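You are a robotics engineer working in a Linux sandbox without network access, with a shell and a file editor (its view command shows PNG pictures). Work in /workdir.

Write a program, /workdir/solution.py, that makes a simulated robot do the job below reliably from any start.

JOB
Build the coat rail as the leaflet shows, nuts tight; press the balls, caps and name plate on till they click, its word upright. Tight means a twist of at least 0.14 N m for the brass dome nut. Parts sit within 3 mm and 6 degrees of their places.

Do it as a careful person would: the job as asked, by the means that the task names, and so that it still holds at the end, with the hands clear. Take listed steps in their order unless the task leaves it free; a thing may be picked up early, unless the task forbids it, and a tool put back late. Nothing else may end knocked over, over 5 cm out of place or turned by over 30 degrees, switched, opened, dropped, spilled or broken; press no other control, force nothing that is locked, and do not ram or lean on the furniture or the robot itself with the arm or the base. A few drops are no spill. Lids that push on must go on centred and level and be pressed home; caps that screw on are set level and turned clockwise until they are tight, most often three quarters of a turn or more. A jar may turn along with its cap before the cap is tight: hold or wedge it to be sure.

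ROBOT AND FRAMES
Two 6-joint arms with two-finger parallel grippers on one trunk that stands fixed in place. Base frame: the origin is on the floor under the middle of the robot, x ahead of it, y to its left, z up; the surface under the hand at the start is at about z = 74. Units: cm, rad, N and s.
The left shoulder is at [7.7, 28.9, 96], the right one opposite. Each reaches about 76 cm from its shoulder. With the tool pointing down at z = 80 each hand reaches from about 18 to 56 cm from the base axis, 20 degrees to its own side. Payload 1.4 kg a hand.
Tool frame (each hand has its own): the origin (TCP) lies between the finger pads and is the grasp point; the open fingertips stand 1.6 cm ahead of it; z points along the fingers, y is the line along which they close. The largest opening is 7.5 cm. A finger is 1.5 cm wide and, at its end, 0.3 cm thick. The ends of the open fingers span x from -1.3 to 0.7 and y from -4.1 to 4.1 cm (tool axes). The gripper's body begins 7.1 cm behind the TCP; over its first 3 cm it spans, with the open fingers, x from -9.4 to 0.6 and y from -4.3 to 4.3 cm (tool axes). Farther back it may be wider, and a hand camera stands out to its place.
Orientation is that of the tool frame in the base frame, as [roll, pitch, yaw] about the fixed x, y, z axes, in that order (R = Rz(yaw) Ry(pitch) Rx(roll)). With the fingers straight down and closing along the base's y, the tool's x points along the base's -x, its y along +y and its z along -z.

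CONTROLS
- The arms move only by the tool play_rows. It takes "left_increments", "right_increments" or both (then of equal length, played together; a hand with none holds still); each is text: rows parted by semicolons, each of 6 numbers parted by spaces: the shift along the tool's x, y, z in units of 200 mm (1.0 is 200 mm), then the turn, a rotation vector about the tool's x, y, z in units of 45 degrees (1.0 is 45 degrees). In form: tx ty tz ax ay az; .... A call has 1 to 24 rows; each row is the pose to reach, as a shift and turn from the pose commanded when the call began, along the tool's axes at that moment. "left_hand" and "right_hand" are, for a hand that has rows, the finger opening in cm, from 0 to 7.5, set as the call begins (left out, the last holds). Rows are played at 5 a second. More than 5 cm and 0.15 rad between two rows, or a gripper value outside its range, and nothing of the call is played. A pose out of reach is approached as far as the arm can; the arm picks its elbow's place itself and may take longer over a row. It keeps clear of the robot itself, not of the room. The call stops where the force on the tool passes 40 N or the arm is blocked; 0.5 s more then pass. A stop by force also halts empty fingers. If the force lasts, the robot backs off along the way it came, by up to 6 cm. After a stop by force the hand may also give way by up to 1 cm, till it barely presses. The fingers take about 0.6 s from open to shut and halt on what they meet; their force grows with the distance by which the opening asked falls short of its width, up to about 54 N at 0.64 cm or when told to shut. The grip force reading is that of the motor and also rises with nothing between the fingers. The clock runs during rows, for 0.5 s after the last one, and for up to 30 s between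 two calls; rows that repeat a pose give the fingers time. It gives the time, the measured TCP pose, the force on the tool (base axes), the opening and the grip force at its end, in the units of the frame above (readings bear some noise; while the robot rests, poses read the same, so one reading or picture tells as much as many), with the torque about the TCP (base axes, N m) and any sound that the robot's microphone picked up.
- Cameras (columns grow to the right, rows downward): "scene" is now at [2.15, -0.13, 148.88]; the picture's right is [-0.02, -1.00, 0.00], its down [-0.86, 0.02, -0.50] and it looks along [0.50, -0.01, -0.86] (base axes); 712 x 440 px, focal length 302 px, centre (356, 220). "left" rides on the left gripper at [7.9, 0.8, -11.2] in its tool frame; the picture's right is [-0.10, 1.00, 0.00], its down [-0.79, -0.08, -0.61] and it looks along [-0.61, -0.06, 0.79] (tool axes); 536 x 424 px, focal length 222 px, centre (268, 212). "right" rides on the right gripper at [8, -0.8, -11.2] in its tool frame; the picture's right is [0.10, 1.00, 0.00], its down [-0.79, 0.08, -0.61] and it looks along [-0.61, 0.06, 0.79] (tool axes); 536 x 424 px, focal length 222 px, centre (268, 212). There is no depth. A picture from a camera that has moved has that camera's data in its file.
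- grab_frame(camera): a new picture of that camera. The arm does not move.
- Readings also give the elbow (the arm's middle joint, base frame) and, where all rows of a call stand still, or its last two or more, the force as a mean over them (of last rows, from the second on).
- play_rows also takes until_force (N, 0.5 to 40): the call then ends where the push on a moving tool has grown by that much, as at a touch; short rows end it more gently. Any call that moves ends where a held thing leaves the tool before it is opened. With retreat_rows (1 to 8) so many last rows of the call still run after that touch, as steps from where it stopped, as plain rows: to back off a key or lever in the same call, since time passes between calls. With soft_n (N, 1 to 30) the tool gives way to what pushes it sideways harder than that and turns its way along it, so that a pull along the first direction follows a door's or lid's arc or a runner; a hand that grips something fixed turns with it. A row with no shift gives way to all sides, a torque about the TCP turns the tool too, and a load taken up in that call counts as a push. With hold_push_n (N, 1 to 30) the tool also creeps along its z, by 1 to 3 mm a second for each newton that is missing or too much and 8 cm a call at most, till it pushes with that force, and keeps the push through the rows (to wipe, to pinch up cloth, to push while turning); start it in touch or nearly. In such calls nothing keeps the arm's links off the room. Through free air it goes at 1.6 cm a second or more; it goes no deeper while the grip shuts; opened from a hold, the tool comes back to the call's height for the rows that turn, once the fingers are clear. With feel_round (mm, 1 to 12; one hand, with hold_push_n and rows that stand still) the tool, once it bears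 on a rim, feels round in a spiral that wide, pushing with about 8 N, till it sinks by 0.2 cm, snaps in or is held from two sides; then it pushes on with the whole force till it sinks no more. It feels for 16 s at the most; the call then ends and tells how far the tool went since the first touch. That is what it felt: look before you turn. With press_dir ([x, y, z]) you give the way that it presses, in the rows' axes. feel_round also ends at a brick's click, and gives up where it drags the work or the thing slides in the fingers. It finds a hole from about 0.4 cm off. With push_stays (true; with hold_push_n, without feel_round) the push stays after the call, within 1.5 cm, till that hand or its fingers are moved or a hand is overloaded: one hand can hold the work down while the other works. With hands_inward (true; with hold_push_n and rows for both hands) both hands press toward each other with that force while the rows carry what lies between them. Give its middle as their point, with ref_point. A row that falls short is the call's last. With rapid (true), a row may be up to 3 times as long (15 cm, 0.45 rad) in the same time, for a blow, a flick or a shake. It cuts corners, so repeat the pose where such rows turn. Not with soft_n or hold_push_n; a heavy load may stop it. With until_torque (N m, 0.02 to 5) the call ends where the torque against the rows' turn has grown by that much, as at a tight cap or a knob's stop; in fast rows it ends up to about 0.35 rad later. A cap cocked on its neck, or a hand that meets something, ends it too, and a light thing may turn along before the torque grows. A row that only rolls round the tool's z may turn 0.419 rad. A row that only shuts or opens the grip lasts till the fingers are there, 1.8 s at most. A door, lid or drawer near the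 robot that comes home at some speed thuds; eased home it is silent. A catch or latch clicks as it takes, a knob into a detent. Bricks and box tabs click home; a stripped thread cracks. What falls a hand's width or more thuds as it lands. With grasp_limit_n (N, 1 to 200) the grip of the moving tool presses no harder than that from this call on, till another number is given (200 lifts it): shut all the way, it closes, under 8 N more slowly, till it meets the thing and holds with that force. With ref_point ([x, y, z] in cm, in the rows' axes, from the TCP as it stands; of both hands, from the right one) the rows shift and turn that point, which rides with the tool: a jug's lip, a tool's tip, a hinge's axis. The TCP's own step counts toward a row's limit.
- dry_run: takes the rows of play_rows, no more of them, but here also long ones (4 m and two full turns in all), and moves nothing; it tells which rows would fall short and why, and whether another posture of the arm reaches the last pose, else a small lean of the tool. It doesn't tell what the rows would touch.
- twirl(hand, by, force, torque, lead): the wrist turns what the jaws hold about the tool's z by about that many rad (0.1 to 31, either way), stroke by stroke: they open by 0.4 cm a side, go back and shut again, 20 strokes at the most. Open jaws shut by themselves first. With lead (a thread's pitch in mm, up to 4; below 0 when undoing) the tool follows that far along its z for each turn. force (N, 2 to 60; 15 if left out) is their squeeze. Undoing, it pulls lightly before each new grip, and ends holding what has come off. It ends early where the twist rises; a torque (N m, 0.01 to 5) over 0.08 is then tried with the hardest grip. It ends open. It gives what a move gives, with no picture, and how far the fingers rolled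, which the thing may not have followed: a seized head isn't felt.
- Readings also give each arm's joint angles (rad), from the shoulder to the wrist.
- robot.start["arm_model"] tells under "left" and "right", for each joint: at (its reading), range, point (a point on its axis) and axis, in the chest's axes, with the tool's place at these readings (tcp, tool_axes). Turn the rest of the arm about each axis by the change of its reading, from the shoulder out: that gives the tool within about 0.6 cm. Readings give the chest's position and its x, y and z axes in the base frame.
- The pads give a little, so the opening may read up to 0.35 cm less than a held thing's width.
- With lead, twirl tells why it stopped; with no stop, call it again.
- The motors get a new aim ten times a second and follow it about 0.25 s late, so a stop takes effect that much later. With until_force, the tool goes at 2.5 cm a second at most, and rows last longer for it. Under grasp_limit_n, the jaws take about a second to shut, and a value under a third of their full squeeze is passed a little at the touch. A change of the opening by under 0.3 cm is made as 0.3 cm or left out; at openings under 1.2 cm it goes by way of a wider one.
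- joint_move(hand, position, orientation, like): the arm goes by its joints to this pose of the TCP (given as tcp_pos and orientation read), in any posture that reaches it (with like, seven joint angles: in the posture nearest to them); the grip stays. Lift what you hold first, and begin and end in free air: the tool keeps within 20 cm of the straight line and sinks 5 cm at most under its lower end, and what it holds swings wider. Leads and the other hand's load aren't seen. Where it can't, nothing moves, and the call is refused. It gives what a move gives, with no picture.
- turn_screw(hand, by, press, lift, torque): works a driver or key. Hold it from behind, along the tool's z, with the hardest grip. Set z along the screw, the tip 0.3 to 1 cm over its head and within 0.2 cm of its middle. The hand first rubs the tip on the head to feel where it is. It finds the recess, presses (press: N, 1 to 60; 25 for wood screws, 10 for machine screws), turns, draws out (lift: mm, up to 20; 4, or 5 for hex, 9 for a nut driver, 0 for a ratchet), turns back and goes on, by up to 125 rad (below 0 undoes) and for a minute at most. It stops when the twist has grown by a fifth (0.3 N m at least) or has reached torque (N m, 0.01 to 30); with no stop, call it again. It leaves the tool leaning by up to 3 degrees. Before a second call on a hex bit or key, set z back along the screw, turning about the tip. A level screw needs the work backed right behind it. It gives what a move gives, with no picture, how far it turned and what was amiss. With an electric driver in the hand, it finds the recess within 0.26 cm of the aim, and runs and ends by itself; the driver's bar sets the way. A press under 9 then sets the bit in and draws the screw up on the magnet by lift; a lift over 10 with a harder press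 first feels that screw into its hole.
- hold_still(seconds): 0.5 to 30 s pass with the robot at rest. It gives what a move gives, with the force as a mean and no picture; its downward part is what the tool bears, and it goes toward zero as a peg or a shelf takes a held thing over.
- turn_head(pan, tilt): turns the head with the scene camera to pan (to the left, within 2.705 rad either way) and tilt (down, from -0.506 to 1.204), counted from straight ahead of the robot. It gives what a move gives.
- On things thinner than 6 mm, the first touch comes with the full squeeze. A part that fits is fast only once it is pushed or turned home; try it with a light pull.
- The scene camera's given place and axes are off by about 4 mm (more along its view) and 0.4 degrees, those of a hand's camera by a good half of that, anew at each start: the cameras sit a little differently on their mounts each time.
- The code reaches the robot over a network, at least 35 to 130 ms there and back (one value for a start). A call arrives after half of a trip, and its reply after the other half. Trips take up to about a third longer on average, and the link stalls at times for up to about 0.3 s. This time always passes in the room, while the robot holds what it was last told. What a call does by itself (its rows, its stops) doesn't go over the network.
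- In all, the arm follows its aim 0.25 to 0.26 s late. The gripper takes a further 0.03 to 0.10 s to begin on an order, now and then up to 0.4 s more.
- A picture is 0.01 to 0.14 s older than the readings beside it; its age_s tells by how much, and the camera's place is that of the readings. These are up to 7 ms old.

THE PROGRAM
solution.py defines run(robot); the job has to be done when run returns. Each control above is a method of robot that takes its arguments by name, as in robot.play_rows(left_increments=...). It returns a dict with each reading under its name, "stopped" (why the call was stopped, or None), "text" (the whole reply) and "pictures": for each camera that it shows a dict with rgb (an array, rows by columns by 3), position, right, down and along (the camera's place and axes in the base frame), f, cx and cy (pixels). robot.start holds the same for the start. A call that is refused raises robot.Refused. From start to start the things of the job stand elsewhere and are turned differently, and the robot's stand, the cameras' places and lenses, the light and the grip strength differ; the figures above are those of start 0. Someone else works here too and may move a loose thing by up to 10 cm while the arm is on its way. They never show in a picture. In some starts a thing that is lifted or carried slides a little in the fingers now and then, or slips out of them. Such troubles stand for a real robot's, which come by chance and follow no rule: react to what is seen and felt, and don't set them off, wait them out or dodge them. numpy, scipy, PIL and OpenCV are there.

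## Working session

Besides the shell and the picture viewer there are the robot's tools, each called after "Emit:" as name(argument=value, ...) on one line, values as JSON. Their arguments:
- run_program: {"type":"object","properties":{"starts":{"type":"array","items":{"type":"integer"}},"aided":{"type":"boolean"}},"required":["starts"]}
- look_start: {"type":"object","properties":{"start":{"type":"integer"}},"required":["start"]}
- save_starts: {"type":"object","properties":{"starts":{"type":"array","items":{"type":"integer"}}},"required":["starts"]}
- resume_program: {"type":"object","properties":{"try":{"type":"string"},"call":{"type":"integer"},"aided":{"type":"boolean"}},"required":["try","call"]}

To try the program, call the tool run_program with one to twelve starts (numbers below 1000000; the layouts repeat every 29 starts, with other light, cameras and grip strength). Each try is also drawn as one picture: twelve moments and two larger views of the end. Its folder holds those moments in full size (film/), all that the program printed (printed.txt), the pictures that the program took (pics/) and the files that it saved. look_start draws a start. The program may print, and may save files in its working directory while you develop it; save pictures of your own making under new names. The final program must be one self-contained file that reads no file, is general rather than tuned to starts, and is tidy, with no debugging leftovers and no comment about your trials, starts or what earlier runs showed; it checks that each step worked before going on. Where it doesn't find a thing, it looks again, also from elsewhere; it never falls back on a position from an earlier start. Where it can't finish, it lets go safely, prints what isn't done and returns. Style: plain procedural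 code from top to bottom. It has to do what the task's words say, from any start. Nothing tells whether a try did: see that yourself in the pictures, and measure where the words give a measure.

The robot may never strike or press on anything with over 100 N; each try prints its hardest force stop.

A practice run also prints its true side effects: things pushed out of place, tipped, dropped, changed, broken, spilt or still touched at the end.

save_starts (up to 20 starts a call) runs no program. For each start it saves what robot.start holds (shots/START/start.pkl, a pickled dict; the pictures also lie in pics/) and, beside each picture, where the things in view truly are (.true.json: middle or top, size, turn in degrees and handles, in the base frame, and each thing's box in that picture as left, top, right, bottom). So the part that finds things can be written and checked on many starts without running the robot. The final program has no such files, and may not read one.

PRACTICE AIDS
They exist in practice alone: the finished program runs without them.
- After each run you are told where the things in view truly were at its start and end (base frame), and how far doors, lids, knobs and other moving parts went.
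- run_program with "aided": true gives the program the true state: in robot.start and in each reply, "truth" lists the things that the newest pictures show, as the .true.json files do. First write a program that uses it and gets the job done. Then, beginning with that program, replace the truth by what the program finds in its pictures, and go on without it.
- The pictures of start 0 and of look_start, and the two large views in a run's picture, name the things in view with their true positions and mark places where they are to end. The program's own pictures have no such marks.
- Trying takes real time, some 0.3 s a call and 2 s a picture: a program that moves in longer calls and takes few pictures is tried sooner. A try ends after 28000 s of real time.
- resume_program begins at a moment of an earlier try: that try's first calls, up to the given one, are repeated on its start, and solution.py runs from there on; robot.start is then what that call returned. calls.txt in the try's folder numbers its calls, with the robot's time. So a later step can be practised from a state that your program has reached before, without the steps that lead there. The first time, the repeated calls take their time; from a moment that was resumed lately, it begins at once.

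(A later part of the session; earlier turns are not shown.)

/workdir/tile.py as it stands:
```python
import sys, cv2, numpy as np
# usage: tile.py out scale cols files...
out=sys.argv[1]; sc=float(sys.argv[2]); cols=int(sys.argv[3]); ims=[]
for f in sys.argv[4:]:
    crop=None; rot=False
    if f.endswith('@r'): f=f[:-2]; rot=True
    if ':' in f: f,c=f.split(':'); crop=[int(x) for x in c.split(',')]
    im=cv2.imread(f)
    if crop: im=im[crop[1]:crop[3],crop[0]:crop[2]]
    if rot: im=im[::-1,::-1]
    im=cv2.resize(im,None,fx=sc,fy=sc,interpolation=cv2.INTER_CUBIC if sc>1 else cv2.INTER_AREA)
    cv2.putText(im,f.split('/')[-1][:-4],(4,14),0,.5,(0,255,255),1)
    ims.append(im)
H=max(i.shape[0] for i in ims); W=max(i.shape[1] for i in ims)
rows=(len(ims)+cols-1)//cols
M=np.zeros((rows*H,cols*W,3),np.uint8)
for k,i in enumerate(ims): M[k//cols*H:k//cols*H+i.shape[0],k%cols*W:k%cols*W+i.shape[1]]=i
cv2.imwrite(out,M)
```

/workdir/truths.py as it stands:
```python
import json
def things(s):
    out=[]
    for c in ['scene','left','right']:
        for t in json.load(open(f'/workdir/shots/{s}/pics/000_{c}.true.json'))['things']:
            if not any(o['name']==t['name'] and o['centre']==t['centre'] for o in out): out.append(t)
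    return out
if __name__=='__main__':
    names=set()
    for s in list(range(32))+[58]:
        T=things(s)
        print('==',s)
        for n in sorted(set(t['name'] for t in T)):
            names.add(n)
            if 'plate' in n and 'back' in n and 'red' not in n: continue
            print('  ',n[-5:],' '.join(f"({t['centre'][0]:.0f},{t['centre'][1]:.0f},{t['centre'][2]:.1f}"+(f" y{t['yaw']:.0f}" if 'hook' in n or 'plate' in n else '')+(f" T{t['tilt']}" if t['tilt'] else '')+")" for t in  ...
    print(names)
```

Emit:
run_program(starts=[0,29,58,87], aided=true)

```text
start 0: the program ran to its end; ended at 32 s after 38 calls; force stops 0; side effects: none; picture: runs/005_start0/film.png
truly, at the start (base frame, cm): red back plate middle [40.7, 13.0, 75.7], turned -90.0 degrees; swan neck hook middle [48.6, 45.2, 77.3], turned 95.0 degrees; yellow back plate middle [40.7, 26.9, 75.7], turned -90.0 degrees; swan neck hook middle [66.1, 22.2, 77.3], turned -37.0 degrees; green back plate middle [40.7, 5.9, 75.7], turned -90.0 degrees; swan neck hook middle [47.9, 52.4, 77.3], turned 115.0 degrees; blue back plate middle [40.7, 19.9, 75.7], turned -90.0 degrees; swan neck hook middle [38.1, 47.3, 77.3], turned -8.0 degrees; brass dome nut middle [35.5, 3.9, 75.1], turned 83.0 degrees; white ball middle [55.3, -29.9, 75.9], turned 141.0 degrees; brass dome nut middle [38.0, -23.7, 74.9], turned -32.0 degrees; white ball middle [41.4, -37.6, 75.0], turned -2.0 degrees; brass dome nut middle [64.5, -8.5, 74.9], turned -35.0 degrees; white ball middle [45.9, 8.2, 75.1], turned -93.0 degrees; brass dome nut middle [40.3, 9.9, 75.6], turned 142.0 degrees; white ball middle [67.4, -16.5, 75.0], turned -115.0 degrees
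truly, at the end (base frame, cm): red back plate middle [40.7, 13.0, 75.7], turned -90.0 degrees; swan neck hook middle [48.6, 45.2, 77.3], turned 95.0 degrees; yellow back plate middle [40.7, 26.9, 75.7], turned -90.0 degrees; swan neck hook middle [66.1, 22.2, 77.3], turned -37.0 degrees; green back plate middle [40.7, 5.9, 75.7], turned -90.0 degrees; swan neck hook middle [47.9, 52.4, 77.3], turned 115.0 degrees; blue back plate middle [40.7, 19.9, 75.7], turned -90.0 degrees; swan neck hook middle [38.1, 47.3, 77.3], turned -8.0 degrees; brass dome nut middle [35.5, 3.9, 75.1], turned 83.0 degrees; white ball middle [55.3, -29.9, 75.9], turned 141.0 degrees; brass dome nut middle [38.0, -23.7, 74.9], turned -32.0 degrees; white ball middle [41.4, -37.6, 75.0], turned -2.0 degrees; brass dome nut middle [64.5, -8.5, 74.9], turned -35.0 degrees; white ball middle [45.9, 8.2, 75.1], turned -93.0 degrees; brass dome nut middle [40.3, 9.9, 75.6], turned 142.0 degrees; white ball middle [67.4, -16.5, 75.0], turned -115.0 degrees
 1.864, 0.246] ['left hand out of reach, approached as far as the arm can: row 1 (row 1: the arm is stretched; short by 1.8 cm and 0.105 rad)']
   dry left hand would fall short: row 1, 2, 3, 4, 5, 6, 7, 8, 9 (row 1: the arm is stretched; short by 1.6 cm and 0.105 rad; no clear posture reaches the last pose from here; it does with the tool turned by [0.0, -0.524, 0.0] rad about the base axes)
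go left [56. 10. 92.] 7 err [ 7.55  0.98 11.9 ] [ 0.009 -0.867 -0.005] None dt 0.90 real 0.72 [0.38, 0.99, 0.0, 0.3, 1.023, 1.862, 0.246] ['left hand out of reach, approached as far as the arm can: row 1 (row 1: the arm is stretched; short by 1.7 cm and 0.122 rad)']
   dry left hand would fall short: row 3, 4, 5, 6, 7, 8, 9, 10 (row 3: the arm can't take that pose from this posture; short by 0.9 cm and 0.035 rad; no clear posture reaches the last pose from here; it does with the tool turned by [0.192, -0.192, 0.0] rad about the base axes)
go left [56. 22. 84.] 8 err [ 3.73 -5.62 10.67] [-0.003 -0.471  0.001] None dt 1.50 real 1.09 [0.265, 1.1, 0.0, 0.297, 1.286, 1.688, 0.239] ["left hand out of reach, approached as far as the arm can: row 4 (row 4: the arm can't take that pose from this posture; short by 0.8 cm and 0.035 rad)"]
   dry left hand would fall short: row 1, 2, 3, 4, 5, 6, 7 (row 1: the arm can't take that pose from this posture; short by 2.2 cm and 0.087 rad; no clear posture reaches the last pose from here; it does with the tool turned by [0.0, -0.524, 0.0] rad about the base axes)
go left [56. 10. 84.] 5 err [3.33 6.1  9.95] [-0.003 -0.448  0.003] None dt 0.90 real 0.77 [0.271, 1.094, 0.0, 0.33, 1.281, 1.684, 0.246] ["left hand out of reach, approached as far as the arm can: row 1 (row 1: the arm can't take that pose from this posture; short by 1.6 cm and 0.07 rad)"]
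   dry every row is in reach
go left [43.  9. 80.] 8 err [ 0.04 -0.55  0.01] [ 0.002  0.002 -0.009] None dt 2.70 real 1.80 [0.48, 0.915, 0.0, 1.223, 1.007, 1.571, 0.471] []
   dry every row is in reach
go left [43.  9. 92.] 5 err [-0.33  0.36 -0.22] [ 0.006  0.007 -0.   ] None dt 1.70 real 1.15 [0.466, 0.803, 0.0, 0.949, 1.396, 1.571, 0.466] []
   dry every row is in reach
go left [50. 46. 86.] 13 err [ 0.14 -0.11  0.12] [ 0.002 -0.009  0.004] None dt 3.60 real 2.72 [-0.318, 1.121, 0.0, 0.581, 1.429, 1.571, -0.314] []
   dry every row is in reach
go left [42. 44. 84.] 5 err [-0.16 -0.13 -0.11] [-0.009  0.012  0.006] None dt 2.10 real 1.49 [-0.433, 0.276, 0.0, 2.168, 0.155, 1.332, -0.358] []

start 29: the program ran to its end; ended at 30 s after 38 calls; force stops 0; side effects: none; picture: runs/005_start29/film.png
truly, at the start (base frame, cm): red back plate middle [40.7, 13.0, 75.7], turned -90.0 degrees; swan neck hook middle [48.6, 45.2, 77.3], turned 95.0 degrees; yellow back plate middle [40.7, 26.9, 75.7], turned -90.0 degrees; swan neck hook middle [66.1, 22.2, 77.3], turned -37.0 degrees; green back plate middle [40.7, 5.9, 75.7], turned -90.0 degrees; swan neck hook middle [47.9, 52.4, 77.3], turned 115.0 degrees; blue back plate middle [40.7, 19.9, 75.7], turned -90.0 degrees; swan neck hook middle [38.1, 47.3, 77.3], turned -8.0 degrees; brass dome nut middle [35.5, 3.9, 75.1], turned 83.0 degrees; brass dome nut middle [38.0, -23.7, 74.9], turned -32.0 degrees; white ball middle [41.4, -37.6, 75.0], turned -2.0 degrees; brass dome nut middle [64.5, -8.5, 74.9], turned -35.0 degrees; white ball middle [45.9, 8.2, 75.1], turned -93.0 degrees; brass dome nut middle [40.3, 9.9, 75.6], turned 142.0 degrees; white ball middle [67.4, -16.5, 75.0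], turned -115.0 degrees; copper cover cap middle [57.3, -36.3, 76.3], turned -92.0 degrees
truly, at the end (base frame, cm): red back plate middle [40.7, 13.0, 75.7], turned -90.0 degrees; swan neck hook middle [48.6, 45.2, 77.3], turned 95.0 degrees; yellow back plate middle [40.7, 26.9, 75.7], turned -90.0 degrees; swan neck hook middle [66.1, 22.2, 77.3], turned -37.0 degrees; green back plate middle [40.7, 5.9, 75.7], turned -90.0 degrees; swan neck hook middle [47.9, 52.4, 77.3], turned 115.0 degrees; blue back plate middle [40.7, 19.9, 75.7], turned -90.0 degrees; swan neck hook middle [38.1, 47.3, 77.3], turned -8.0 degrees; brass dome nut middle [35.5, 3.9, 75.1], turned 83.0 degrees; white ball middle [55.3, -29.9, 75.9], turned 141.0 degrees; brass dome nut middle [38.0, -23.7, 74.9], turned -32.0 degrees; white ball middle [41.4, -37.6, 75.0], turned -2.0 degrees; brass dome nut middle [64.5, -8.5, 74.9], turned -35.0 degrees; white ball middle [45.9, 8.2, 75.1], turned -93.0 degrees; brass dome nut middle [40.3, 9.9, 75.6], turned 142.0 degrees; white ball middle [67.4, -16.5, 75.0], turned -115.0 degrees
55, 0.243] ['left hand out of reach, approached as far as the arm can: row 1 (row 1: the arm is stretched; short by 1.6 cm and 0.105 rad)']
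   dry left hand would fall short: row 1, 2, 3, 4, 5, 6, 7, 8, 9 (row 1: the arm is stretched; short by 1.7 cm and 0.105 rad; no clear posture reaches the last pose from here; it does with the tool turned by [0.0, -0.524, 0.0] rad about the base axes)
go left [56. 10. 92.] 7 err [ 7.45  1.13 12.15] [ 0.    -0.866 -0.006] None dt 0.90 real 0.75 [0.377, 0.977, 0.0, 0.316, 1.018, 1.854, 0.246] ['left hand out of reach, approached as far as the arm can: row 1 (row 1: the arm is stretched; short by 1.7 cm and 0.105 rad)']
   dry left hand would fall short: row 4, 5, 6, 7, 8, 9, 10, 11 (row 4: the arm can't take that pose from this posture; short by 1.7 cm and 0.07 rad; no clear posture reaches the last pose from here; it does with the tool turned by [0.192, -0.192, 0.0] rad about the base axes)
go left [56. 22. 84.] 9 err [ 3.49 -5.57 10.12] [-0.001 -0.454  0.   ] None dt 1.70 real 1.36 [0.264, 1.086, 0.0, 0.347, 1.269, 1.682, 0.237] ["left hand out of reach, approached as far as the arm can: row 5 (row 5: the arm can't take that pose from this posture; short by 1.5 cm and 0.07 rad)"]
   dry left hand would fall short: row 1, 2, 3, 4, 5, 6, 7 (row 1: the arm can't take that pose from this posture; short by 2.1 cm and 0.087 rad; no clear posture reaches the last pose from here; it does with the tool turned by [0.0, -0.524, 0.0] rad about the base axes)
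go left [56. 10. 84.] 5 err [3.14 6.38 9.57] [ 0.    -0.43  -0.001] None dt 1.00 real 0.88 [0.265, 1.119, 0.0, 0.297, 1.309, 1.681, 0.241] ["left hand out of reach, approached as far as the arm can: row 1 (row 1: the arm can't take that pose from this posture; short by 2.1 cm and 0.087 rad)"]
   dry every row is in reach
go left [43.  9. 80.] 8 err [0.27 0.03 0.17] [-0.004 -0.012 -0.004] None dt 2.70 real 1.82 [0.468, 0.892, 0.0, 1.257, 0.981, 1.573, 0.464] []
   dry every row is in reach
go left [43.  9. 92.] 4 err [ 0.02  0.15 -0.21] [-0.002  0.002  0.004] None dt 1.70 real 1.15 [0.464, 0.813, 0.0, 0.93, 1.396, 1.569, 0.469] []
   dry every row is in reach
go left [50. 46. 86.] 13 err [ 0.32  0.18 -0.11] [ 0.007 -0.002  0.002] None dt 3.70 real 2.62 [-0.318, 1.161, 0.0, 0.515, 1.461, 1.578, -0.318] []
   dry every row is in reach
go left [42. 44. 84.] 5 err [-0.4  -0.39  0.13] [-0.005  0.008  0.002] None dt 2.10 real 1.50 [-0.428, 0.257, 0.0, 2.183, 0.154, 1.335, -0.358] []

start 58: the program ran to its end; ended at 29 s after 38 calls; force stops 0; side effects: none; picture: runs/005_start58/film.png
truly, at the start (base frame, cm): red back plate middle [40.7, 13.0, 75.7], turned -90.0 degrees; swan neck hook middle [48.6, 45.2, 77.3], turned 95.0 degrees; yellow back plate middle [40.7, 26.9, 75.7], turned -90.0 degrees; swan neck hook middle [66.1, 22.2, 77.3], turned -37.0 degrees; green back plate middle [40.7, 5.9, 75.7], turned -90.0 degrees; swan neck hook middle [47.9, 52.4, 77.3], turned 115.0 degrees; blue back plate middle [40.7, 19.9, 75.7], turned -90.0 degrees; swan neck hook middle [38.1, 47.3, 77.3], turned -8.0 degrees; brass dome nut middle [35.5, 3.9, 75.1], turned 83.0 degrees; brass dome nut middle [38.0, -23.7, 74.9], turned -32.0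 degrees; white ball middle [41.4, -37.6, 75.0], turned -2.0 degrees; brass dome nut middle [64.5, -8.5, 74.9], turned -35.0 degrees; white ball middle [45.9, 8.2, 75.1], turned -93.0 degrees; brass dome nut middle [40.3, 9.9, 75.6], turned 142.0 degrees; white ball middle [67.4, -16.5, 75.0], turned -115.0 degrees; copper cover cap middle [57.3, -36.3, 76.3], turned -92.0 degrees
truly, at the end (base frame, cm): red back plate middle [40.7, 13.0, 75.7], turned -90.0 degrees; swan neck hook middle [48.6, 45.2, 77.3], turned 95.0 degrees; yellow back plate middle [40.7, 26.9, 75.7], turned -90.0 degrees; swan neck hook middle [66.1, 22.2, 77.3], turned -37.0 degrees; green back plate middle [40.7, 5.9, 75.7], turned -90.0 degrees; swan neck hook middle [47.9, 52.4, 77.3], turned 115.0 degrees; blue back plate middle [40.7, 19.9, 75.7], turned -90.0 degrees; swan neck hook middle [38.1, 47.3, 77.3], turned -8.0 degrees; brass dome nut middle [35.5, 3.9, 75.1], turned 83.0 degrees; white ball middle [55.3, -29.9, 75.9], turned 141.0 degrees; brass dome nut middle [38.0, -23.7, 74.9], turned -32.0 degrees; white ball middle [41.4, -37.6, 75.0], turned -2.0 degrees; brass dome nut middle [64.5, -8.5, 74.9], turned -35.0 degrees; white ball middle [45.9, 8.2, 75.1], turned -93.0 degrees; brass dome nut middle [40.3, 9.9, 75.6], turned 142.0 degrees; white ball middle [67.4, -16.5, 75.0], turned -115.0 degrees
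0.251] ['left hand out of reach, approached as far as the arm can: row 1 (row 1: the arm is stretched; short by 1.6 cm and 0.105 rad)']
   dry left hand would fall short: row 1, 2, 3, 4, 5, 6, 7, 8, 9 (row 1: the arm is stretched; short by 1.6 cm and 0.105 rad; no clear posture reaches the last pose from here; it does with the tool turned by [0.0, -0.524, 0.0] rad about the base axes)
go left [56. 10. 92.] 7 err [ 7.35  1.04 11.65] [ 0.011 -0.853 -0.001] None dt 1.00 real 0.76 [0.382, 1.0, 0.0, 0.284, 1.044, 1.864, 0.253] ['left hand out of reach, approached as far as the arm can: row 1 (row 1: the arm is stretched; short by 1.6 cm and 0.105 rad)']
   dry left hand would fall short: row 3, 4, 5, 6, 7, 8, 9, 10 (row 3: the arm can't take that pose from this posture; short by 0.9 cm and 0.035 rad; no clear posture reaches the last pose from here; it does with the tool turned by [0.192, -0.192, 0.0] rad about the base axes)
go left [56. 22. 84.] 8 err [ 4.9  -7.34 13.13] [-0.004 -0.583  0.004] None dt 1.30 real 1.17 [0.3, 1.038, 0.0, 0.351, 1.189, 1.733, 0.257] ["left hand out of reach, approached as far as the arm can: row 3 (row 3: the arm can't take that pose from this posture; short by 0.8 cm and 0.035 rad)"]
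   dry left hand would fall short: row 1, 2, 3, 4, 5, 6, 7 (row 1: the arm can't take that pose from this posture; short by 1.9 cm and 0.087 rad; no clear posture reaches the last pose from here; it does with the tool turned by [0.0, -0.524, 0.0] rad about the base axes)
go left [56. 10. 84.] 5 err [ 4.3   4.44 12.06] [ 0.002 -0.543 -0.004] None dt 0.90 real 0.75 [0.305, 1.082, 0.0, 0.297, 1.241, 1.728, 0.258] ["left hand out of reach, approached as far as the arm can: row 1 (row 1: the arm can't take that pose from this posture; short by 1.9 cm and 0.087 rad)"]
   dry every row is in reach
go left [43.  9. 80.] 9 err [ 0.03 -0.01  0.06] [-0.002 -0.004 -0.004] None dt 2.80 real 1.90 [0.469, 0.894, 0.0, 1.258, 0.986, 1.571, 0.466] []
   dry every row is in reach
go left [43.  9. 92.] 4 err [ 0.07  0.   -0.02] [-0.004 -0.002  0.004] None dt 1.50 real 1.03 [0.468, 0.819, 0.0, 0.915, 1.405, 1.567, 0.471] []
   dry every row is in reach
go left [50. 46. 86.] 13 err [-0.18  0.02  0.02] [ 0.004 -0.002  0.005] None dt 3.70 real 2.91 [-0.319, 1.108, 0.0, 0.611, 1.419, 1.574, -0.314] []
   dry every row is in reach
go left [42. 44. 84.] 5 err [ 0.07 -0.05 -0.02] [-0.004  0.003  0.003] None dt 2.00 real 1.35 [-0.431, 0.276, 0.0, 2.166, 0.148, 1.332, -0.361] []

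start 87: the program ran to its end; ended at 30 s after 38 calls; force stops 0; side effects: none; picture: runs/005_start87/film.png
truly, at the start (base frame, cm): red back plate middle [40.7, 13.0, 75.7], turned -90.0 degrees; swan neck hook middle [48.6, 45.2, 77.3], turned 95.0 degrees; yellow back plate middle [40.7, 26.9, 75.7], turned -90.0 degrees; swan neck hook middle [66.1, 22.2, 77.3], turned -37.0 degrees; green back plate middle [40.7, 5.9, 75.7], turned -90.0 degrees; swan neck hook middle [47.9, 52.4, 77.3], turned 115.0 degrees; blue back plate middle [40.7, 19.9, 75.7], turned -90.0 degrees; swan neck hook middle [38.1, 47.3, 77.3], turned -8.0 degrees; brass dome nut middle [35.5, 3.9, 75.1], turned 83.0 degrees; white ball middle [55.3, -29.9, 75.9], turned 141.0 degrees; brass dome nut middle [38.0, -23.7, 74.9], turned -32.0 degrees; white ball middle [41.4, -37.6, 75.0], turned -2.0 degrees; brass dome nut middle [64.5, -8.5, 74.9], turned -35.0 degrees; white ball middle [45.9, 8.2, 75.1], turned -93.0 degrees; brass dome nut middle [40.3, 9.9, 75.6], turned 142.0 degrees; white ball middle [67.4, -16.5, 75.0], turned -115.0 degrees
truly, at the end (base frame, cm): red back plate middle [40.7, 13.0, 75.7], turned -90.0 degrees; swan neck hook middle [48.6, 45.2, 77.3], turned 95.0 degrees; yellow back plate middle [40.7, 26.9, 75.7], turned -90.0 degrees; swan neck hook middle [66.1, 22.2, 77.3], turned -37.0 degrees; green back plate middle [40.7, 5.9, 75.7], turned -90.0 degrees; swan neck hook middle [47.9, 52.4, 77.3], turned 115.0 degrees; blue back plate middle [40.7, 19.9, 75.7], turned -90.0 degrees; swan neck hook middle [38.1, 47.3, 77.3], turned -8.0 degrees; brass dome nut middle [35.5, 3.9, 75.1], turned 83.0 degrees; white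 ball middle [55.3, -29.9, 75.9], turned 141.0 degrees; brass dome nut middle [38.0, -23.7, 74.9], turned -32.0 degrees; white ball middle [41.4, -37.6, 75.0], turned -2.0 degrees; brass dome nut middle [64.5, -8.5, 74.9], turned -35.0 degrees; white ball middle [45.9, 8.2, 75.1], turned -93.0 degrees; brass dome nut middle [40.3, 9.9, 75.6], turned 142.0 degrees; white ball middle [67.4, -16.5, 75.0], turned -115.0 degrees
 1.859, 0.253] ['left hand out of reach, approached as far as the arm can: row 1 (row 1: the arm is stretched; short by 1.6 cm and 0.105 rad)']
   dry left hand would fall short: row 1, 2, 3, 4, 5, 6, 7, 8, 9 (row 1: the arm is stretched; short by 1.6 cm and 0.105 rad; no clear posture reaches the last pose from here; it does with the tool turned by [0.0, -0.524, 0.0] rad about the base axes)
go left [56. 10. 92.] 7 err [ 7.42  1.09 11.59] [ 0.006 -0.853 -0.001] None dt 1.00 real 0.79 [0.379, 0.99, 0.0, 0.305, 1.03, 1.857, 0.253] ['left hand out of reach, approached as far as the arm can: row 1 (row 1: the arm is stretched; short by 1.6 cm and 0.105 rad)']
   dry left hand would fall short: row 3, 4, 5, 6, 7, 8, 9, 10 (row 3: the arm can't take that pose from this posture; short by 1.8 cm and 0.07 rad; no clear posture reaches the last pose from here; it does with the tool turned by [0.192, -0.192, 0.0] rad about the base axes)
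go left [56. 22. 84.] 8 err [ 4.7  -7.09 12.87] [-0.001 -0.571  0.001] None dt 1.60 real 1.21 [0.297, 1.028, 0.0, 0.379, 1.183, 1.73, 0.253] ["left hand out of reach, approached as far as the arm can: row 3 (row 3: the arm can't take that pose from this posture; short by 0.8 cm and 0.035 rad)"]
   dry left hand would fall short: row 1, 2, 3, 4, 5, 6, 7 (row 1: the arm can't take that pose from this posture; short by 2.3 cm and 0.087 rad; no clear posture reaches the last pose from here; it does with the tool turned by [0.0, -0.524, 0.0] rad about the base axes)
go left [56. 10. 84.] 5 err [ 4.64  4.72 12.64] [-0.003 -0.564  0.001] None dt 1.00 real 0.74 [0.298, 1.049, 0.0, 0.344, 1.204, 1.726, 0.257] ["left hand out of reach, approached as far as the arm can: row 1 (row 1: the arm can't take that pose from this posture; short by 2.4 cm and 0.087 rad)"]
   dry every row is in reach
go left [43.  9. 80.] 9 err [-0.23  0.    0.16] [ 0.005  0.005 -0.004] None dt 3.10 real 1.90 [0.473, 0.894, 0.0, 1.255, 1.0, 1.573, 0.469] []
   dry every row is in reach
go left [43.  9. 92.] 4 err [0.09 0.07 0.09] [-0.002 -0.     0.004] None dt 1.60 real 1.25 [0.466, 0.822, 0.0, 0.904, 1.415, 1.569, 0.469] []
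   dry every row is in reach
go left [50. 46. 86.] 13 err [-0.09  0.15 -0.31] [0.005 0.002 0.007] None dt 3.70 real 3.03 [-0.321, 1.127, 0.0, 0.588, 1.426, 1.576, -0.314] []
   dry every row is in reach
go left [42. 44. 84.] 5 err [-0.04 -0.15  0.08] [-0.009  0.007 -0.008] None dt 2.20 real 1.47 [-0.435, 0.272, 0.0, 2.164, 0.161, 1.323, -0.368] []
```

```bash
cd /workdir; ls runs; ls -l --time-style=full-iso runs/*/printed.txt runs/*/solution.py; cat runs/005_start0/printed.txt
```

```text
002_start1
004_start0
005_start0
005_start29
005_start58
005_start87
-rw-r--r-- 1 agent agent 3502 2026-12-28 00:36:28.508653250 +0000 runs/004_start0/printed.txt
-rw-r--r-- 1 agent agent 2088 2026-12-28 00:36:02.611362746 +0000 runs/004_start0/solution.py
-rw-r--r-- 1 agent agent 5256 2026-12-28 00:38:21.412648179 +0000 runs/005_start0/printed.txt
-rw-r--r-- 1 agent agent 2251 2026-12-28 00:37:52.255434708 +0000 runs/005_start0/solution.py
-rw-r--r-- 1 agent agent 5257 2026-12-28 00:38:20.721145972 +0000 runs/005_start29/printed.txt
-rw-r--r-- 1 agent agent 2251 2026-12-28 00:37:51.887550940 +0000 runs/005_start29/solution.py
-rw-r--r-- 1 agent agent 5268 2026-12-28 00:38:25.041077140 +0000 runs/005_start58/printed.txt
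-rw-r--r-- 1 agent agent 2251 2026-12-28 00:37:57.200583860 +0000 runs/005_start58/solution.py
-rw-r--r-- 1 agent agent 5251 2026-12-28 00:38:25.928647977 +0000 runs/005_start87/printed.txt
-rw-r--r-- 1 agent agent 2251 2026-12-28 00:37:57.060484210 +0000 runs/005_start87/solution.py
   dry every row is in reach
go left [ 20.  50. 100.] 15 err [-0.12 -0.18  0.19] [ 0.006 -0.003  0.003] None dt 3.70 real 2.45 [-0.949, 0.049, 0.0, 1.688, 1.4, 1.573, -0.047] []
   dry every row is in reach
go right [ 20. -50. 100.] 14 err [-0.12 -0.19  0.07] [-0.004  0.002  0.   ] None dt 3.40 real 2.41 [-0.956, 0.063, 0.0, 1.677, 1.398, 1.574, -0.056] []
dict_keys(['stopped', 'text', 'taken', 'truth', 'pictures'])
   dry left hand would fall short: row 14, 15 (row 14: joint 4 at its end (1 is at the shoulder); short by 1.1 cm and 0.017 rad; no clear posture reaches the last pose from here; it does with the tool turned by [-0.262, 0.0, 0.0] rad about the base axes)
go left [ 40.  10. 100.] 15 err [-1.83  3.29 -0.04] [-0.012 -0.002  0.075] None dt 4.70 real 2.26 [0.417, 0.524, 0.0, 1.082, 1.529, 1.562, 0.492] ['left hand out of reach, approached as far as the arm can: row 14 (row 14: joint 4 at its end (1 is at the shoulder); short by 0.8 cm and 0.017 rad)']
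   dry left hand would fall short: row 1, 2 (row 1: joint 4 at its end (1 is at the shoulder); short by 1.5 cm and 0.035 rad; no clear posture reaches the last pose from here; it does with the tool turned by [-0.262, 0.0, 0.0] rad about the base axes)
go left [ 40.  10. 100.] 2 err [-1.61  2.92 -0.15] [-0.014 -0.005  0.067] None dt 0.80 real 0.69 [0.424, 0.536, 0.0, 1.068, 1.527, 1.562, 0.49] ['left hand out of reach, approached as far as the arm can: row 1 (row 1: joint 4 at its end (1 is at the shoulder); short by 1.5 cm and 0.035 rad)']
   dry every row is in reach
go left [ 55.  12. 105.] 8 err [-0.09  0.2  -0.23] [ 0.001  0.009 -0.003] None dt 2.30 real 1.54 [0.443, 0.316, 0.0, 1.463, 0.419, 1.936, 0.251] []
   dry every row is in reach
go left [ 64.  12. 105.] 4 err [ 0.15 -0.08  0.27] [ 0.001 -0.012  0.003] None dt 1.40 real 1.20 [0.372, 0.707, 0.0, 0.869, 0.586, 1.888, 0.206] []
   dry left hand would fall short: row 2, 3, 4 (row 2: the arm is stretched; short by 1.1 cm and 0.105 rad; no clear posture reaches the last pose from here; it does with the tool turned by [0.0, -0.524, 0.0] rad about the base axes)
go left [ 64.   8. 103.] 4 err [0.04 2.93 1.71] [ 0.001 -0.3   -0.   ] None dt 1.10 real 0.78 [0.38, 0.988, 0.0, 0.291, 0.997, 1.866, 0.243] ['left hand out of reach, approached as far as the arm can: row 2 (row 2: the arm is stretched; short by 1.0 cm and 0.087 rad)']
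   dry left hand would fall short: row 1, 2, 3, 4, 5, 6, 7, 8, 9 (row 1: the arm is stretched; short by 1.7 cm and 0.105 rad; no clear posture reaches the last pose from here; it does with the tool turned by [0.0, -0.524, 0.0] rad about the base axes)
go left [56. 10. 92.] 7 err [ 7.69  0.92 11.94] [ 0.007 -0.873 -0.004] None dt 0.80 real 0.68 [0.382, 0.988, 0.0, 0.307, 1.011, 1.864, 0.246] ['left hand out of reach, approached as far as the arm can: row 1 (row 1: the arm is stretched; short by 1.8 cm and 0.105 rad)']
   dry left hand would fall short: row 1, 2, 3, 4, 5, 6, 7, 8, 9 (row 1: the arm is stretched; short by 1.6 cm and 0.105 rad; no clear posture reaches the last pose from here; it does with the tool turned by [0.0, -0.524, 0.0] rad about the base axes)
go left [56. 10. 92.] 7 err [ 7.55  0.98 11.9 ] [ 0.009 -0.867 -0.005] None dt 0.90 real 0.72 [0.38, 0.99, 0.0, 0.3, 1.023, 1.862, 0.246] ['left hand out of reach, approached as far as the arm can: row 1 (row 1: the arm is stretched; short by 1.7 cm and 0.122 rad)']
   dry left hand would fall short: row 3, 4, 5, 6, 7, 8, 9, 10 (row 3: the arm can't take that pose from this posture; short by 0.9 cm and 0.035 rad; no clear posture reaches the last pose from here; it does with the tool turned by [0.192, -0.192, 0.0] rad about the base axes)
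go left [56. 22. 84.] 8 err [ 3.73 -5.62 10.67] [-0.003 -0.471  0.001] None dt 1.50 real 1.09 [0.265, 1.1, 0.0, 0.297, 1.286, 1.688, 0.239] ["left hand out of reach, approached as far as the arm can: row 4 (row 4: the arm can't take that pose from this posture; short by 0.8 cm and 0.035 rad)"]
   dry left hand would fall short: row 1, 2, 3, 4, 5, 6, 7 (row 1: the arm can't take that pose from this posture; short by 2.2 cm and 0.087 rad; no clear posture reaches the last pose from here; it does with the tool turned by [0.0, -0.524, 0.0] rad about the base axes)
go left [56. 10. 84.] 5 err [3.33 6.1  9.95] [-0.003 -0.448  0.003] None dt 0.90 real 0.77 [0.271, 1.094, 0.0, 0.33, 1.281, 1.684, 0.246] ["left hand out of reach, approached as far as the arm can: row 1 (row 1: the arm can't take that pose from this posture; short by 1.6 cm and 0.07 rad)"]
   dry every row is in reach
go left [43.  9. 80.] 8 err [ 0.04 -0.55  0.01] [ 0.002  0.002 -0.009] None dt 2.70 real 1.80 [0.48, 0.915, 0.0, 1.223, 1.007, 1.571, 0.471] []
   dry every row is in reach
go left [43.  9. 92.] 5 err [-0.33  0.36 -0.22] [ 0.006  0.007 -0.   ] None dt 1.70 real 1.15 [0.466, 0.803, 0.0, 0.949, 1.396, 1.571, 0.466] []
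   dry every row is in reach
go left [50. 46. 86.] 13 err [ 0.14 -0.11  0.12] [ 0.002 -0.009  0.004] None dt 3.60 real 2.72 [-0.318, 1.121, 0.0, 0.581, 1.429, 1.571, -0.314] []
   dry every row is in reach
go left [42. 44. 84.] 5 err [-0.16 -0.13 -0.11] [-0.009  0.012  0.006] None dt 2.10 real 1.49 [-0.433, 0.276, 0.0, 2.168, 0.155, 1.332, -0.358] []
```

```bash
cd /workdir
python3 - <<'E'
import pickle, numpy as np
np.set_printoptions(precision=3,suppress=True,linewidth=160)
out=[]
for s in range(32):
    d=pickle.load(open(f'/workdir/shots/{s}/start.pkl','rb'))
    for h,sg in(('left',1),('right',-1)):
        m=d['arm_model'][h]; P=np.array(m['point']); A=np.array(m['axis']); q=np.array(m['at']); T=np.array(m['tool_axes']); tcp=np.array(m['tcp'])
        az=-sg*q[0]; f=np.array([np.cos(az),np.sin(az),0]); n=np.array([-f[1],f[0],0]); u=np.array([0,0,1.])
        def loc(v,a): return [v@(f*np.sin(a)+u*np.cos(a)), v@(f*np.cos(a)-u*np.sin(a)), v@n]
        a2=q[1];a3=a2+q[3];a4=a3+q[4]
        pic=d['pictures'][h]
        from scipy.spatial.transform import Rotation as Rot
        R=Rot.from_euler('xyz',d[h+'_orientation']).as_matrix(); p=np.array(d[h+'_tcp_pos'])
        C=R.T@np.c_[pic['right'],pic['down'],pic['along']]
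        out.append(np.r_[sg,P[0],loc(P[1]-P[0],0),loc(P[3]-P[1],a2),loc(P[4]-P[3],a3),loc(P[5]-P[4],a4),loc(P[6]-P[4],a4),T@(tcp-P[6]),R.T@(pic['position']-p),Rot.from_matrix(C).as_rotvec(),pic['f'],d['pictures']['scene']['f'],d['chest position']])
o=np.array(out)
for sg in(1,-1):
    print(o[o[:,0]==sg].mean(0)); print(o[o[:,0]==sg].std(0))
E
```

```text
[  1.      6.     30.     -4.09    4.09    2.001  -0.002  26.4    -0.001  -0.001  24.5    -6.001   0.      7.4    -3.949   0.001  10.93    0.      0.003
   4.4     0.002  13.101   7.949   0.787 -11.187  -0.496  -0.547   1.602 222.2   297.691   0.002   0.004  95.999]
[ 0.     0.     0.     0.     0.     0.003  0.003  0.003  0.004  0.005  0.004  0.005  0.005  0.003  0.003  0.004  0.     0.005  0.016  0.004  0.004  0.005
  0.133  0.106  0.025  0.001  0.001  0.001  0.    24.493  0.009  0.009  0.009]
[ -1.      6.    -30.     -4.09    4.09    2.      0.003  26.4    -0.001  -0.001  24.501  -6.001   0.001   7.401  -3.95   -0.003  10.93    0.001  -0.008
   4.399   0.001  13.101   7.947  -0.786 -11.272  -0.534  -0.484   1.415 222.2   297.691   0.002   0.004  95.999]
[ 0.     0.     0.     0.     0.     0.003  0.003  0.003  0.004  0.004  0.005  0.004  0.003  0.004  0.004  0.004  0.     0.004  0.019  0.004  0.004  0.004
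  0.071  0.084  0.02   0.001  0.001  0.001  0.    24.493  0.009  0.009  0.009]
```

```bash
mkdir -p /workdir/dev; cd /workdir/dev; cat > k0.py <<'E'
import numpy as np, pickle, time, os, sys, cv2
from scipy.spatial.transform import Rotation as Rot
SIDE={'left':1,'right':-1}
LO=np.array([-2.5,-1.53,0.035,-1.535,-1.53,-2.059]); HI=np.array([2.5,2.05,3.05,1.535,1.53,2.059])
def rot(ax,a):
    a=np.asarray(a,float); c,s=np.cos(a),np.sin(a); M=np.zeros(a.shape+(3,3)); i,j=(ax+1)%3,(ax+2)%3
    M[...,ax,ax]=1; M[...,i,i]=c; M[...,j,j]=c; M[...,i,j]=-s; M[...,j,i]=s
    return M
def joints(r,h):
    q=r[h+'_joint angles']; s=SIDE[h]
    return np.array([-s*q[0],q[1],q[3],q[4],-s*(q[5]-np.pi/2),-s*q[6]])
def fk(h,a):
    a=np.asarray(a,float)
    R=rot(2,a[...,0]); p=np.array([6,30*SIDE[h],96.])+R@[2.,0,0]
    R=R@rot(1,a[...,1]); p=p+R@[0,0,26.4]
    R=R@rot(1,a[...,2]); p=p+R@[-6,0,24.5]
    R=R@rot(1,a[...,3]); p=p+R@[0,0,7.4]
    R=R@rot(0,a[...,4])@rot(2,a[...,5])
    return p+R@[4.4,0,16.63],R
def ik(h,p,R):
    W=p-R@[4.4,0,16.63]-[6,30*SIDE[h],96.]
    az=np.arctan2(W[...,1],W[...,0]); M=rot(2,-az)@R
    t=np.arctan2(M[...,0,2],M[...,2,2])%(2*np.pi); b5=-np.arcsin(np.clip(M[...,1,2],-1,1)); b6=np.arctan2(M[...,1,0],M[...,1,1])
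    x=np.hypot(W[...,0],W[...,1])-2-7.4*np.sin(t); z=W[...,2]-7.4*np.cos(t)
    L1,L2=26.4,np.hypot(6,24.5)
    c=(x*x+z*z-L1*L1-L2*L2)/(2*L1*L2); e=np.arccos(np.clip(c,-1,1))
    q2=np.arctan2(x,z)-np.arctan2(L2*np.sin(e),L1+L2*np.cos(e)); q3=e+np.arctan2(6,24.5)
    a=np.stack([az,q2,q3,t-q2-q3,b5,b6],-1)
    return a,(c<0.995)&np.all((a>LO)&(a<HI),-1)
def pose(r,h):
    return np.array(r[h+'_tcp_pos'],float), Rot.from_euler('xyz',r[h+'_orientation']).as_matrix()
def down(yaw=0,pitch=0):
    return rot(2,yaw)@rot(1,-pitch)@np.diag([-1.,1,-1])
STD=('clock','left_','right_','chest','head pan','left joints allow','right joints allow')
def extra(r): return [l for l in r['text'].split('\n') if not l.startswith(STD)]
def rows_text(p0,R0,poses):
    return ';'.join(' '.join('%.5f'%x for x in np.r_[R0.T@(p-p0)/20,Rot.from_matrix(R0.T@R).as_rotvec()/(np.pi/4)]) for p,R in poses)
E
cat > e1.py <<'E'
def run(robot):
    F=open('log.txt','w'); log=[]
    S={'r':robot.start}; cmd={h:pose(robot.start,h) for h in SIDE}
    def play(h,poses,**k):
        for i in range(0,len(poses),24):
            P=poses[i:i+24]
            r=robot.play_rows(**{h+'_increments':rows_text(*cmd[h],P)},**k)
            cmd[h]=P[-1]; S['r']=r
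            if extra(r) or r['stopped']: print(extra(r),r['stopped'],file=F); cmd[h]=pose(r,h)
        return r
    def go(h,p,R):
        a0,_=ik(h,*cmd[h]); a1,ok=ik(h,np.array(p,float),R)
        for n in range(1,80):
            P,Rs=fk(h,a0+np.linspace(0,1,n+1)[:,None]*(a1-a0))
            if np.linalg.norm(np.diff(P,axis=0),axis=1).max()<4 and Rot.from_matrix(Rs[:-1].transpose(0,2,1)@Rs[1:]).magnitude().max()<.14: break
        P[:,2]=np.maximum(P[:,2],min(P[0,2],P[-1,2]))
        r=play(h,list(zip(P[1:],Rs[1:]))+[(P[-1],Rs[-1])])
        print(h,'lag',np.round(joints(r,h)-a1,3),np.round(pose(r,h)[0]-p,2),r[h+'_contact_force'],file=F)
    def grab(c):
        r=robot.grab_frame(camera=c)
        log.append(dict(cam=c,pic=r['pictures'][c],truth=r.get('truth'),read={k:v for k,v in S['r'].items() if k not in('pictures','truth')},cmd=dict(cmd)))
    park={h:([20,50*s,100],down(.9*s)) for h,s in SIDE.items()}
    for h in SIDE: go(h,*park[h])
    for pan,tilt in((0.,.95),(.45,.95),(-.3,1.1)):
        S['r']=robot.turn_head(pan=pan,tilt=tilt); grab('scene')
    rng=np.random.default_rng(1)
    for h,s in SIDE.items():
        n=0; last=None
        while n<45:
            p=np.array([rng.uniform(32,60),rng.uniform(-8,45)*s,rng.uniform(85,94)])
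            az=np.arctan2(p[1]-30*s,p[0]-6)
            R=rot(2,az)@rot(1,-rng.uniform(-.3,.6))@rot(0,rng.uniform(-.3,.3))@down(rng.uniform(-1.6,1.6))
            a,ok=ik(h,p,R)
            if not ok or a[2]<.5 or a[3]>1.45: continue
            if last is not None and (np.abs(a-last).max()>1. or np.linalg.norm(p-lp)>18): continue
            last=a; lp=p; n+=1
            go(h,p,R); grab(h)
        go(h,*park[h])
    pickle.dump(log,open('log.pkl','wb'))
E
cat k0.py e1.py > ../solution.py; python3 - <<'E'
from k0 import *
for s in range(3):
    d=pickle.load(open(f'/workdir/shots/{s}/start.pkl','rb'))
    for h in SIDE:
        p,R=pose(d,h); a=joints(d,h); print(np.round(fk(h,a)[0]-p,2),np.round(ik(h,p,R)[0]-a,3))
E
```

```text
[ 0.01 -0.05 -0.  ] [ 0.001 -0.002  0.002 -0.001 -0.     0.001]
[0.01 0.03 0.01] [-0.002 -0.001  0.001 -0.    -0.002 -0.001]
[0.02 0.   0.  ] [-0.    -0.001  0.002 -0.001 -0.    -0.001]
[ 0.   -0.03 -0.01] [ 0.001 -0.001  0.     0.    -0.001  0.   ]
[0.03 0.02 0.02] [-0.001 -0.     0.001 -0.    -0.     0.   ]
[0.   0.01 0.02] [-0.001  0.001 -0.     0.    -0.001 -0.001]
```

Emit:
run_program(starts=[0,29,58,87])

```text
start 0: the program ran to its end; ended at 202 s after 190 calls; force stops 0; side effects: none; picture: runs/006_start0/film.png
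truly, at the start (base frame, cm): red back plate middle [40.7, 13.0, 75.7], turned -90.0 degrees; swan neck hook middle [48.6, 45.2, 77.3], turned 95.0 degrees; yellow back plate middle [40.7, 26.9, 75.7], turned -90.0 degrees; swan neck hook middle [66.1, 22.2, 77.3], turned -37.0 degrees; green back plate middle [40.7, 5.9, 75.7], turned -90.0 degrees; swan neck hook middle [47.9, 52.4, 77.3], turned 115.0 degrees; blue back plate middle [40.7, 19.9, 75.7], turned -90.0 degrees; swan neck hook middle [38.1, 47.3, 77.3], turned -8.0 degrees; brass dome nut middle [35.5, 3.9, 75.1], turned 83.0 degrees; white ball middle [55.3, -29.9, 75.9], turned 141.0 degrees; brass dome nut middle [38.0, -23.7, 74.9], turned -32.0 degrees; white ball middle [41.4, -37.6, 75.0], turned -2.0 degrees; brass dome nut middle [64.5, -8.5, 74.9], turned -35.0 degrees; white ball middle [45.9, 8.2, 75.1], turned -93.0 degrees; brass dome nut middle [40.3, 9.9, 75.6], turned 142.0 degrees; white ball middle [67.4, -16.5, 75.0], turned -115.0 degrees
truly, at the end (base frame, cm): red back plate middle [40.7, 13.0, 75.7], turned -90.0 degrees; swan neck hook middle [48.6, 45.2, 77.3], turned 95.0 degrees; yellow back plate middle [40.7, 26.9, 75.7], turned -90.0 degrees; swan neck hook middle [66.1, 22.2, 77.3], turned -37.0 degrees; green back plate middle [40.7, 5.9, 75.7], turned -90.0 degrees; swan neck hook middle [47.9, 52.4, 77.3], turned 115.0 degrees; blue back plate middle [40.7, 19.9, 75.7], turned -90.0 degrees; swan neck hook middle [38.1, 47.3, 77.3], turned -8.0 degrees; brass dome nut middle [35.5, 3.9, 75.1], turned 83.0 degrees; white ball middle [55.3, -29.9, 75.9], turned 141.0 degrees; brass dome nut middle [38.0, -23.7, 74.9], turned -32.0 degrees; white ball middle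 [41.4, -37.6, 75.0], turned -2.0 degrees; brass dome nut middle [64.5, -8.5, 74.9], turned -35.0 degrees; white ball middle [45.9, 8.2, 75.1], turned -93.0 degrees; brass dome nut middle [40.3, 9.9, 75.6], turned 142.0 degrees; white ball middle [67.4, -16.5, 75.0], turned -115.0 degrees

start 29: the program ran to its end; ended at 202 s after 190 calls; force stops 0; side effects: none; picture: runs/006_start29/film.png
truly, at the start (base frame, cm): red back plate middle [40.7, 13.0, 75.7], turned -90.0 degrees; swan neck hook middle [48.6, 45.2, 77.3], turned 95.0 degrees; yellow back plate middle [40.7, 26.9, 75.7], turned -90.0 degrees; swan neck hook middle [66.1, 22.2, 77.3], turned -37.0 degrees; green back plate middle [40.7, 5.9, 75.7], turned -90.0 degrees; swan neck hook middle [47.9, 52.4, 77.3], turned 115.0 degrees; blue back plate middle [40.7, 19.9, 75.7], turned -90.0 degrees; swan neck hook middle [38.1, 47.3, 77.3], turned -8.0 degrees; brass dome nut middle [35.5, 3.9, 75.1], turned 83.0 degrees; brass dome nut middle [38.0, -23.7, 74.9], turned -32.0 degrees; white ball middle [41.4, -37.6, 75.0], turned -2.0 degrees; brass dome nut middle [64.5, -8.5, 74.9], turned -35.0 degrees; white ball middle [45.9, 8.2, 75.1], turned -93.0 degrees; brass dome nut middle [40.3, 9.9, 75.6], turned 142.0 degrees; white ball middle [67.4, -16.5, 75.0], turned -115.0 degrees; copper cover cap middle [57.3, -36.3, 76.3], turned -92.0 degrees
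truly, at the end (base frame, cm): red back plate middle [40.7, 13.0, 75.7], turned -90.0 degrees; swan neck hook middle [48.6, 45.2, 77.3], turned 95.0 degrees; yellow back plate middle [40.7, 26.9, 75.7], turned -90.0 degrees; swan neck hook middle [66.1, 22.2, 77.3], turned -37.0 degrees; green back plate middle [40.7, 5.9, 75.7], turned -90.0 degrees; swan neck hook middle [47.9, 52.4, 77.3], turned 115.0 degrees; blue back plate middle [40.7, 19.9, 75.7], turned -90.0 degrees; swan neck hook middle [38.1, 47.3, 77.3], turned -8.0 degrees; brass dome nut middle [35.5, 3.9, 75.1], turned 83.0 degrees; white ball middle [55.3, -29.9, 75.9], turned 141.0 degrees; brass dome nut middle [38.0, -23.7, 74.9], turned -32.0 degrees; white ball middle [41.4, -37.6, 75.0], turned -2.0 degrees; brass dome nut middle [64.5, -8.5, 74.9], turned -35.0 degrees; white ball middle [45.9, 8.2, 75.1], turned -93.0 degrees; brass dome nut middle [40.3, 9.9, 75.6], turned 142.0 degrees; white ball middle [67.4, -16.5, 75.0], turned -115.0 degrees

start 58: the program ran to its end; ended at 198 s after 190 calls; force stops 0; side effects: none; picture: runs/006_start58/film.png
truly, at the start (base frame, cm): red back plate middle [40.7, 13.0, 75.7], turned -90.0 degrees; swan neck hook middle [48.6, 45.2, 77.3], turned 95.0 degrees; yellow back plate middle [40.7, 26.9, 75.7], turned -90.0 degrees; swan neck hook middle [66.1, 22.2, 77.3], turned -37.0 degrees; green back plate middle [40.7, 5.9, 75.7], turned -90.0 degrees; swan neck hook middle [47.9, 52.4, 77.3], turned 115.0 degrees; blue back plate middle [40.7, 19.9, 75.7], turned -90.0 degrees; swan neck hook middle [38.1, 47.3, 77.3], turned -8.0 degrees; brass dome nut middle [35.5, 3.9, 75.1], turned 83.0 degrees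; brass dome nut middle [38.0, -23.7, 74.9], turned -32.0 degrees; white ball middle [41.4, -37.6, 75.0], turned -2.0 degrees; brass dome nut middle [64.5, -8.5, 74.9], turned -35.0 degrees; white ball middle [45.9, 8.2, 75.1], turned -93.0 degrees; brass dome nut middle [40.3, 9.9, 75.6], turned 142.0 degrees; white ball middle [67.4, -16.5, 75.0], turned -115.0 degrees; copper cover cap middle [57.3, -36.3, 76.3], turned -92.0 degrees
truly, at the end (base frame, cm): red back plate middle [40.7, 13.0, 75.7], turned -90.0 degrees; swan neck hook middle [48.6, 45.2, 77.3], turned 95.0 degrees; yellow back plate middle [40.7, 26.9, 75.7], turned -90.0 degrees; swan neck hook middle [66.1, 22.2, 77.3], turned -37.0 degrees; green back plate middle [40.7, 5.9, 75.7], turned -90.0 degrees; swan neck hook middle [47.9, 52.4, 77.3], turned 115.0 degrees; blue back plate middle [40.7, 19.9, 75.7], turned -90.0 degrees; swan neck hook middle [38.1, 47.3, 77.3], turned -8.0 degrees; brass dome nut middle [35.5, 3.9, 75.1], turned 83.0 degrees; white ball middle [55.3, -29.9, 75.9], turned 141.0 degrees; brass dome nut middle [38.0, -23.7, 74.9], turned -32.0 degrees; white ball middle [41.4, -37.6, 75.0], turned -2.0 degrees; brass dome nut middle [64.5, -8.5, 74.9], turned -35.0 degrees; white ball middle [45.9, 8.2, 75.1], turned -93.0 degrees; brass dome nut middle [40.3, 9.9, 75.6], turned 142.0 degrees; white ball middle [67.4, -16.5, 75.0], turned -115.0 degrees

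start 87: the program ran to its end; ended at 207 s after 190 calls; force stops 0; side effects: none; picture: runs/006_start87/film.png
truly, at the start (base frame, cm): red back plate middle [40.7, 13.0, 75.7], turned -90.0 degrees; swan neck hook middle [48.6, 45.2, 77.3], turned 95.0 degrees; yellow back plate middle [40.7, 26.9, 75.7], turned -90.0 degrees; swan neck hook middle [66.1, 22.2, 77.3], turned -37.0 degrees; green back plate middle [40.7, 5.9, 75.7], turned -90.0 degrees; swan neck hook middle [47.9, 52.4, 77.3], turned 115.0 degrees; blue back plate middle [40.7, 19.9, 75.7], turned -90.0 degrees; swan neck hook middle [38.1, 47.3, 77.3], turned -8.0 degrees; brass dome nut middle [35.5, 3.9, 75.1], turned 83.0 degrees; white ball middle [55.3, -29.9, 75.9], turned 141.0 degrees; brass dome nut middle [38.0, -23.7, 74.9], turned -32.0 degrees; white ball middle [41.4, -37.6, 75.0], turned -2.0 degrees; brass dome nut middle [64.5, -8.5, 74.9], turned -35.0 degrees; white ball middle [45.9, 8.2, 75.1], turned -93.0 degrees; brass dome nut middle [40.3, 9.9, 75.6], turned 142.0 degrees; white ball middle [67.4, -16.5, 75.0], turned -115.0 degrees
truly, at the end (base frame, cm): red back plate middle [40.7, 13.0, 75.7], turned -90.0 degrees; swan neck hook middle [48.6, 45.2, 77.3], turned 95.0 degrees; yellow back plate middle [40.7, 26.9, 75.7], turned -90.0 degrees; swan neck hook middle [66.1, 22.2, 77.3], turned -37.0 degrees; green back plate middle [40.7, 5.9, 75.7], turned -90.0 degrees; swan neck hook middle [47.9, 52.4, 77.3], turned 115.0 degrees; blue back plate middle [40.7, 19.9, 75.7], turned -90.0 degrees; swan neck hook middle [38.1, 47.3, 77.3], turned -8.0 degrees; brass dome nut middle [35.5, 3.9, 75.1], turned 83.0 degrees;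 white ball middle [55.3, -29.9, 75.9], turned 141.0 degrees; brass dome nut middle [38.0, -23.7, 74.9], turned -32.0 degrees; white ball middle [41.4, -37.6, 75.0], turned -2.0 degrees; brass dome nut middle [64.5, -8.5, 74.9], turned -35.0 degrees; white ball middle [45.9, 8.2, 75.1], turned -93.0 degrees; brass dome nut middle [40.3, 9.9, 75.6], turned 142.0 degrees; white ball middle [67.4, -16.5, 75.0], turned -115.0 degrees
```

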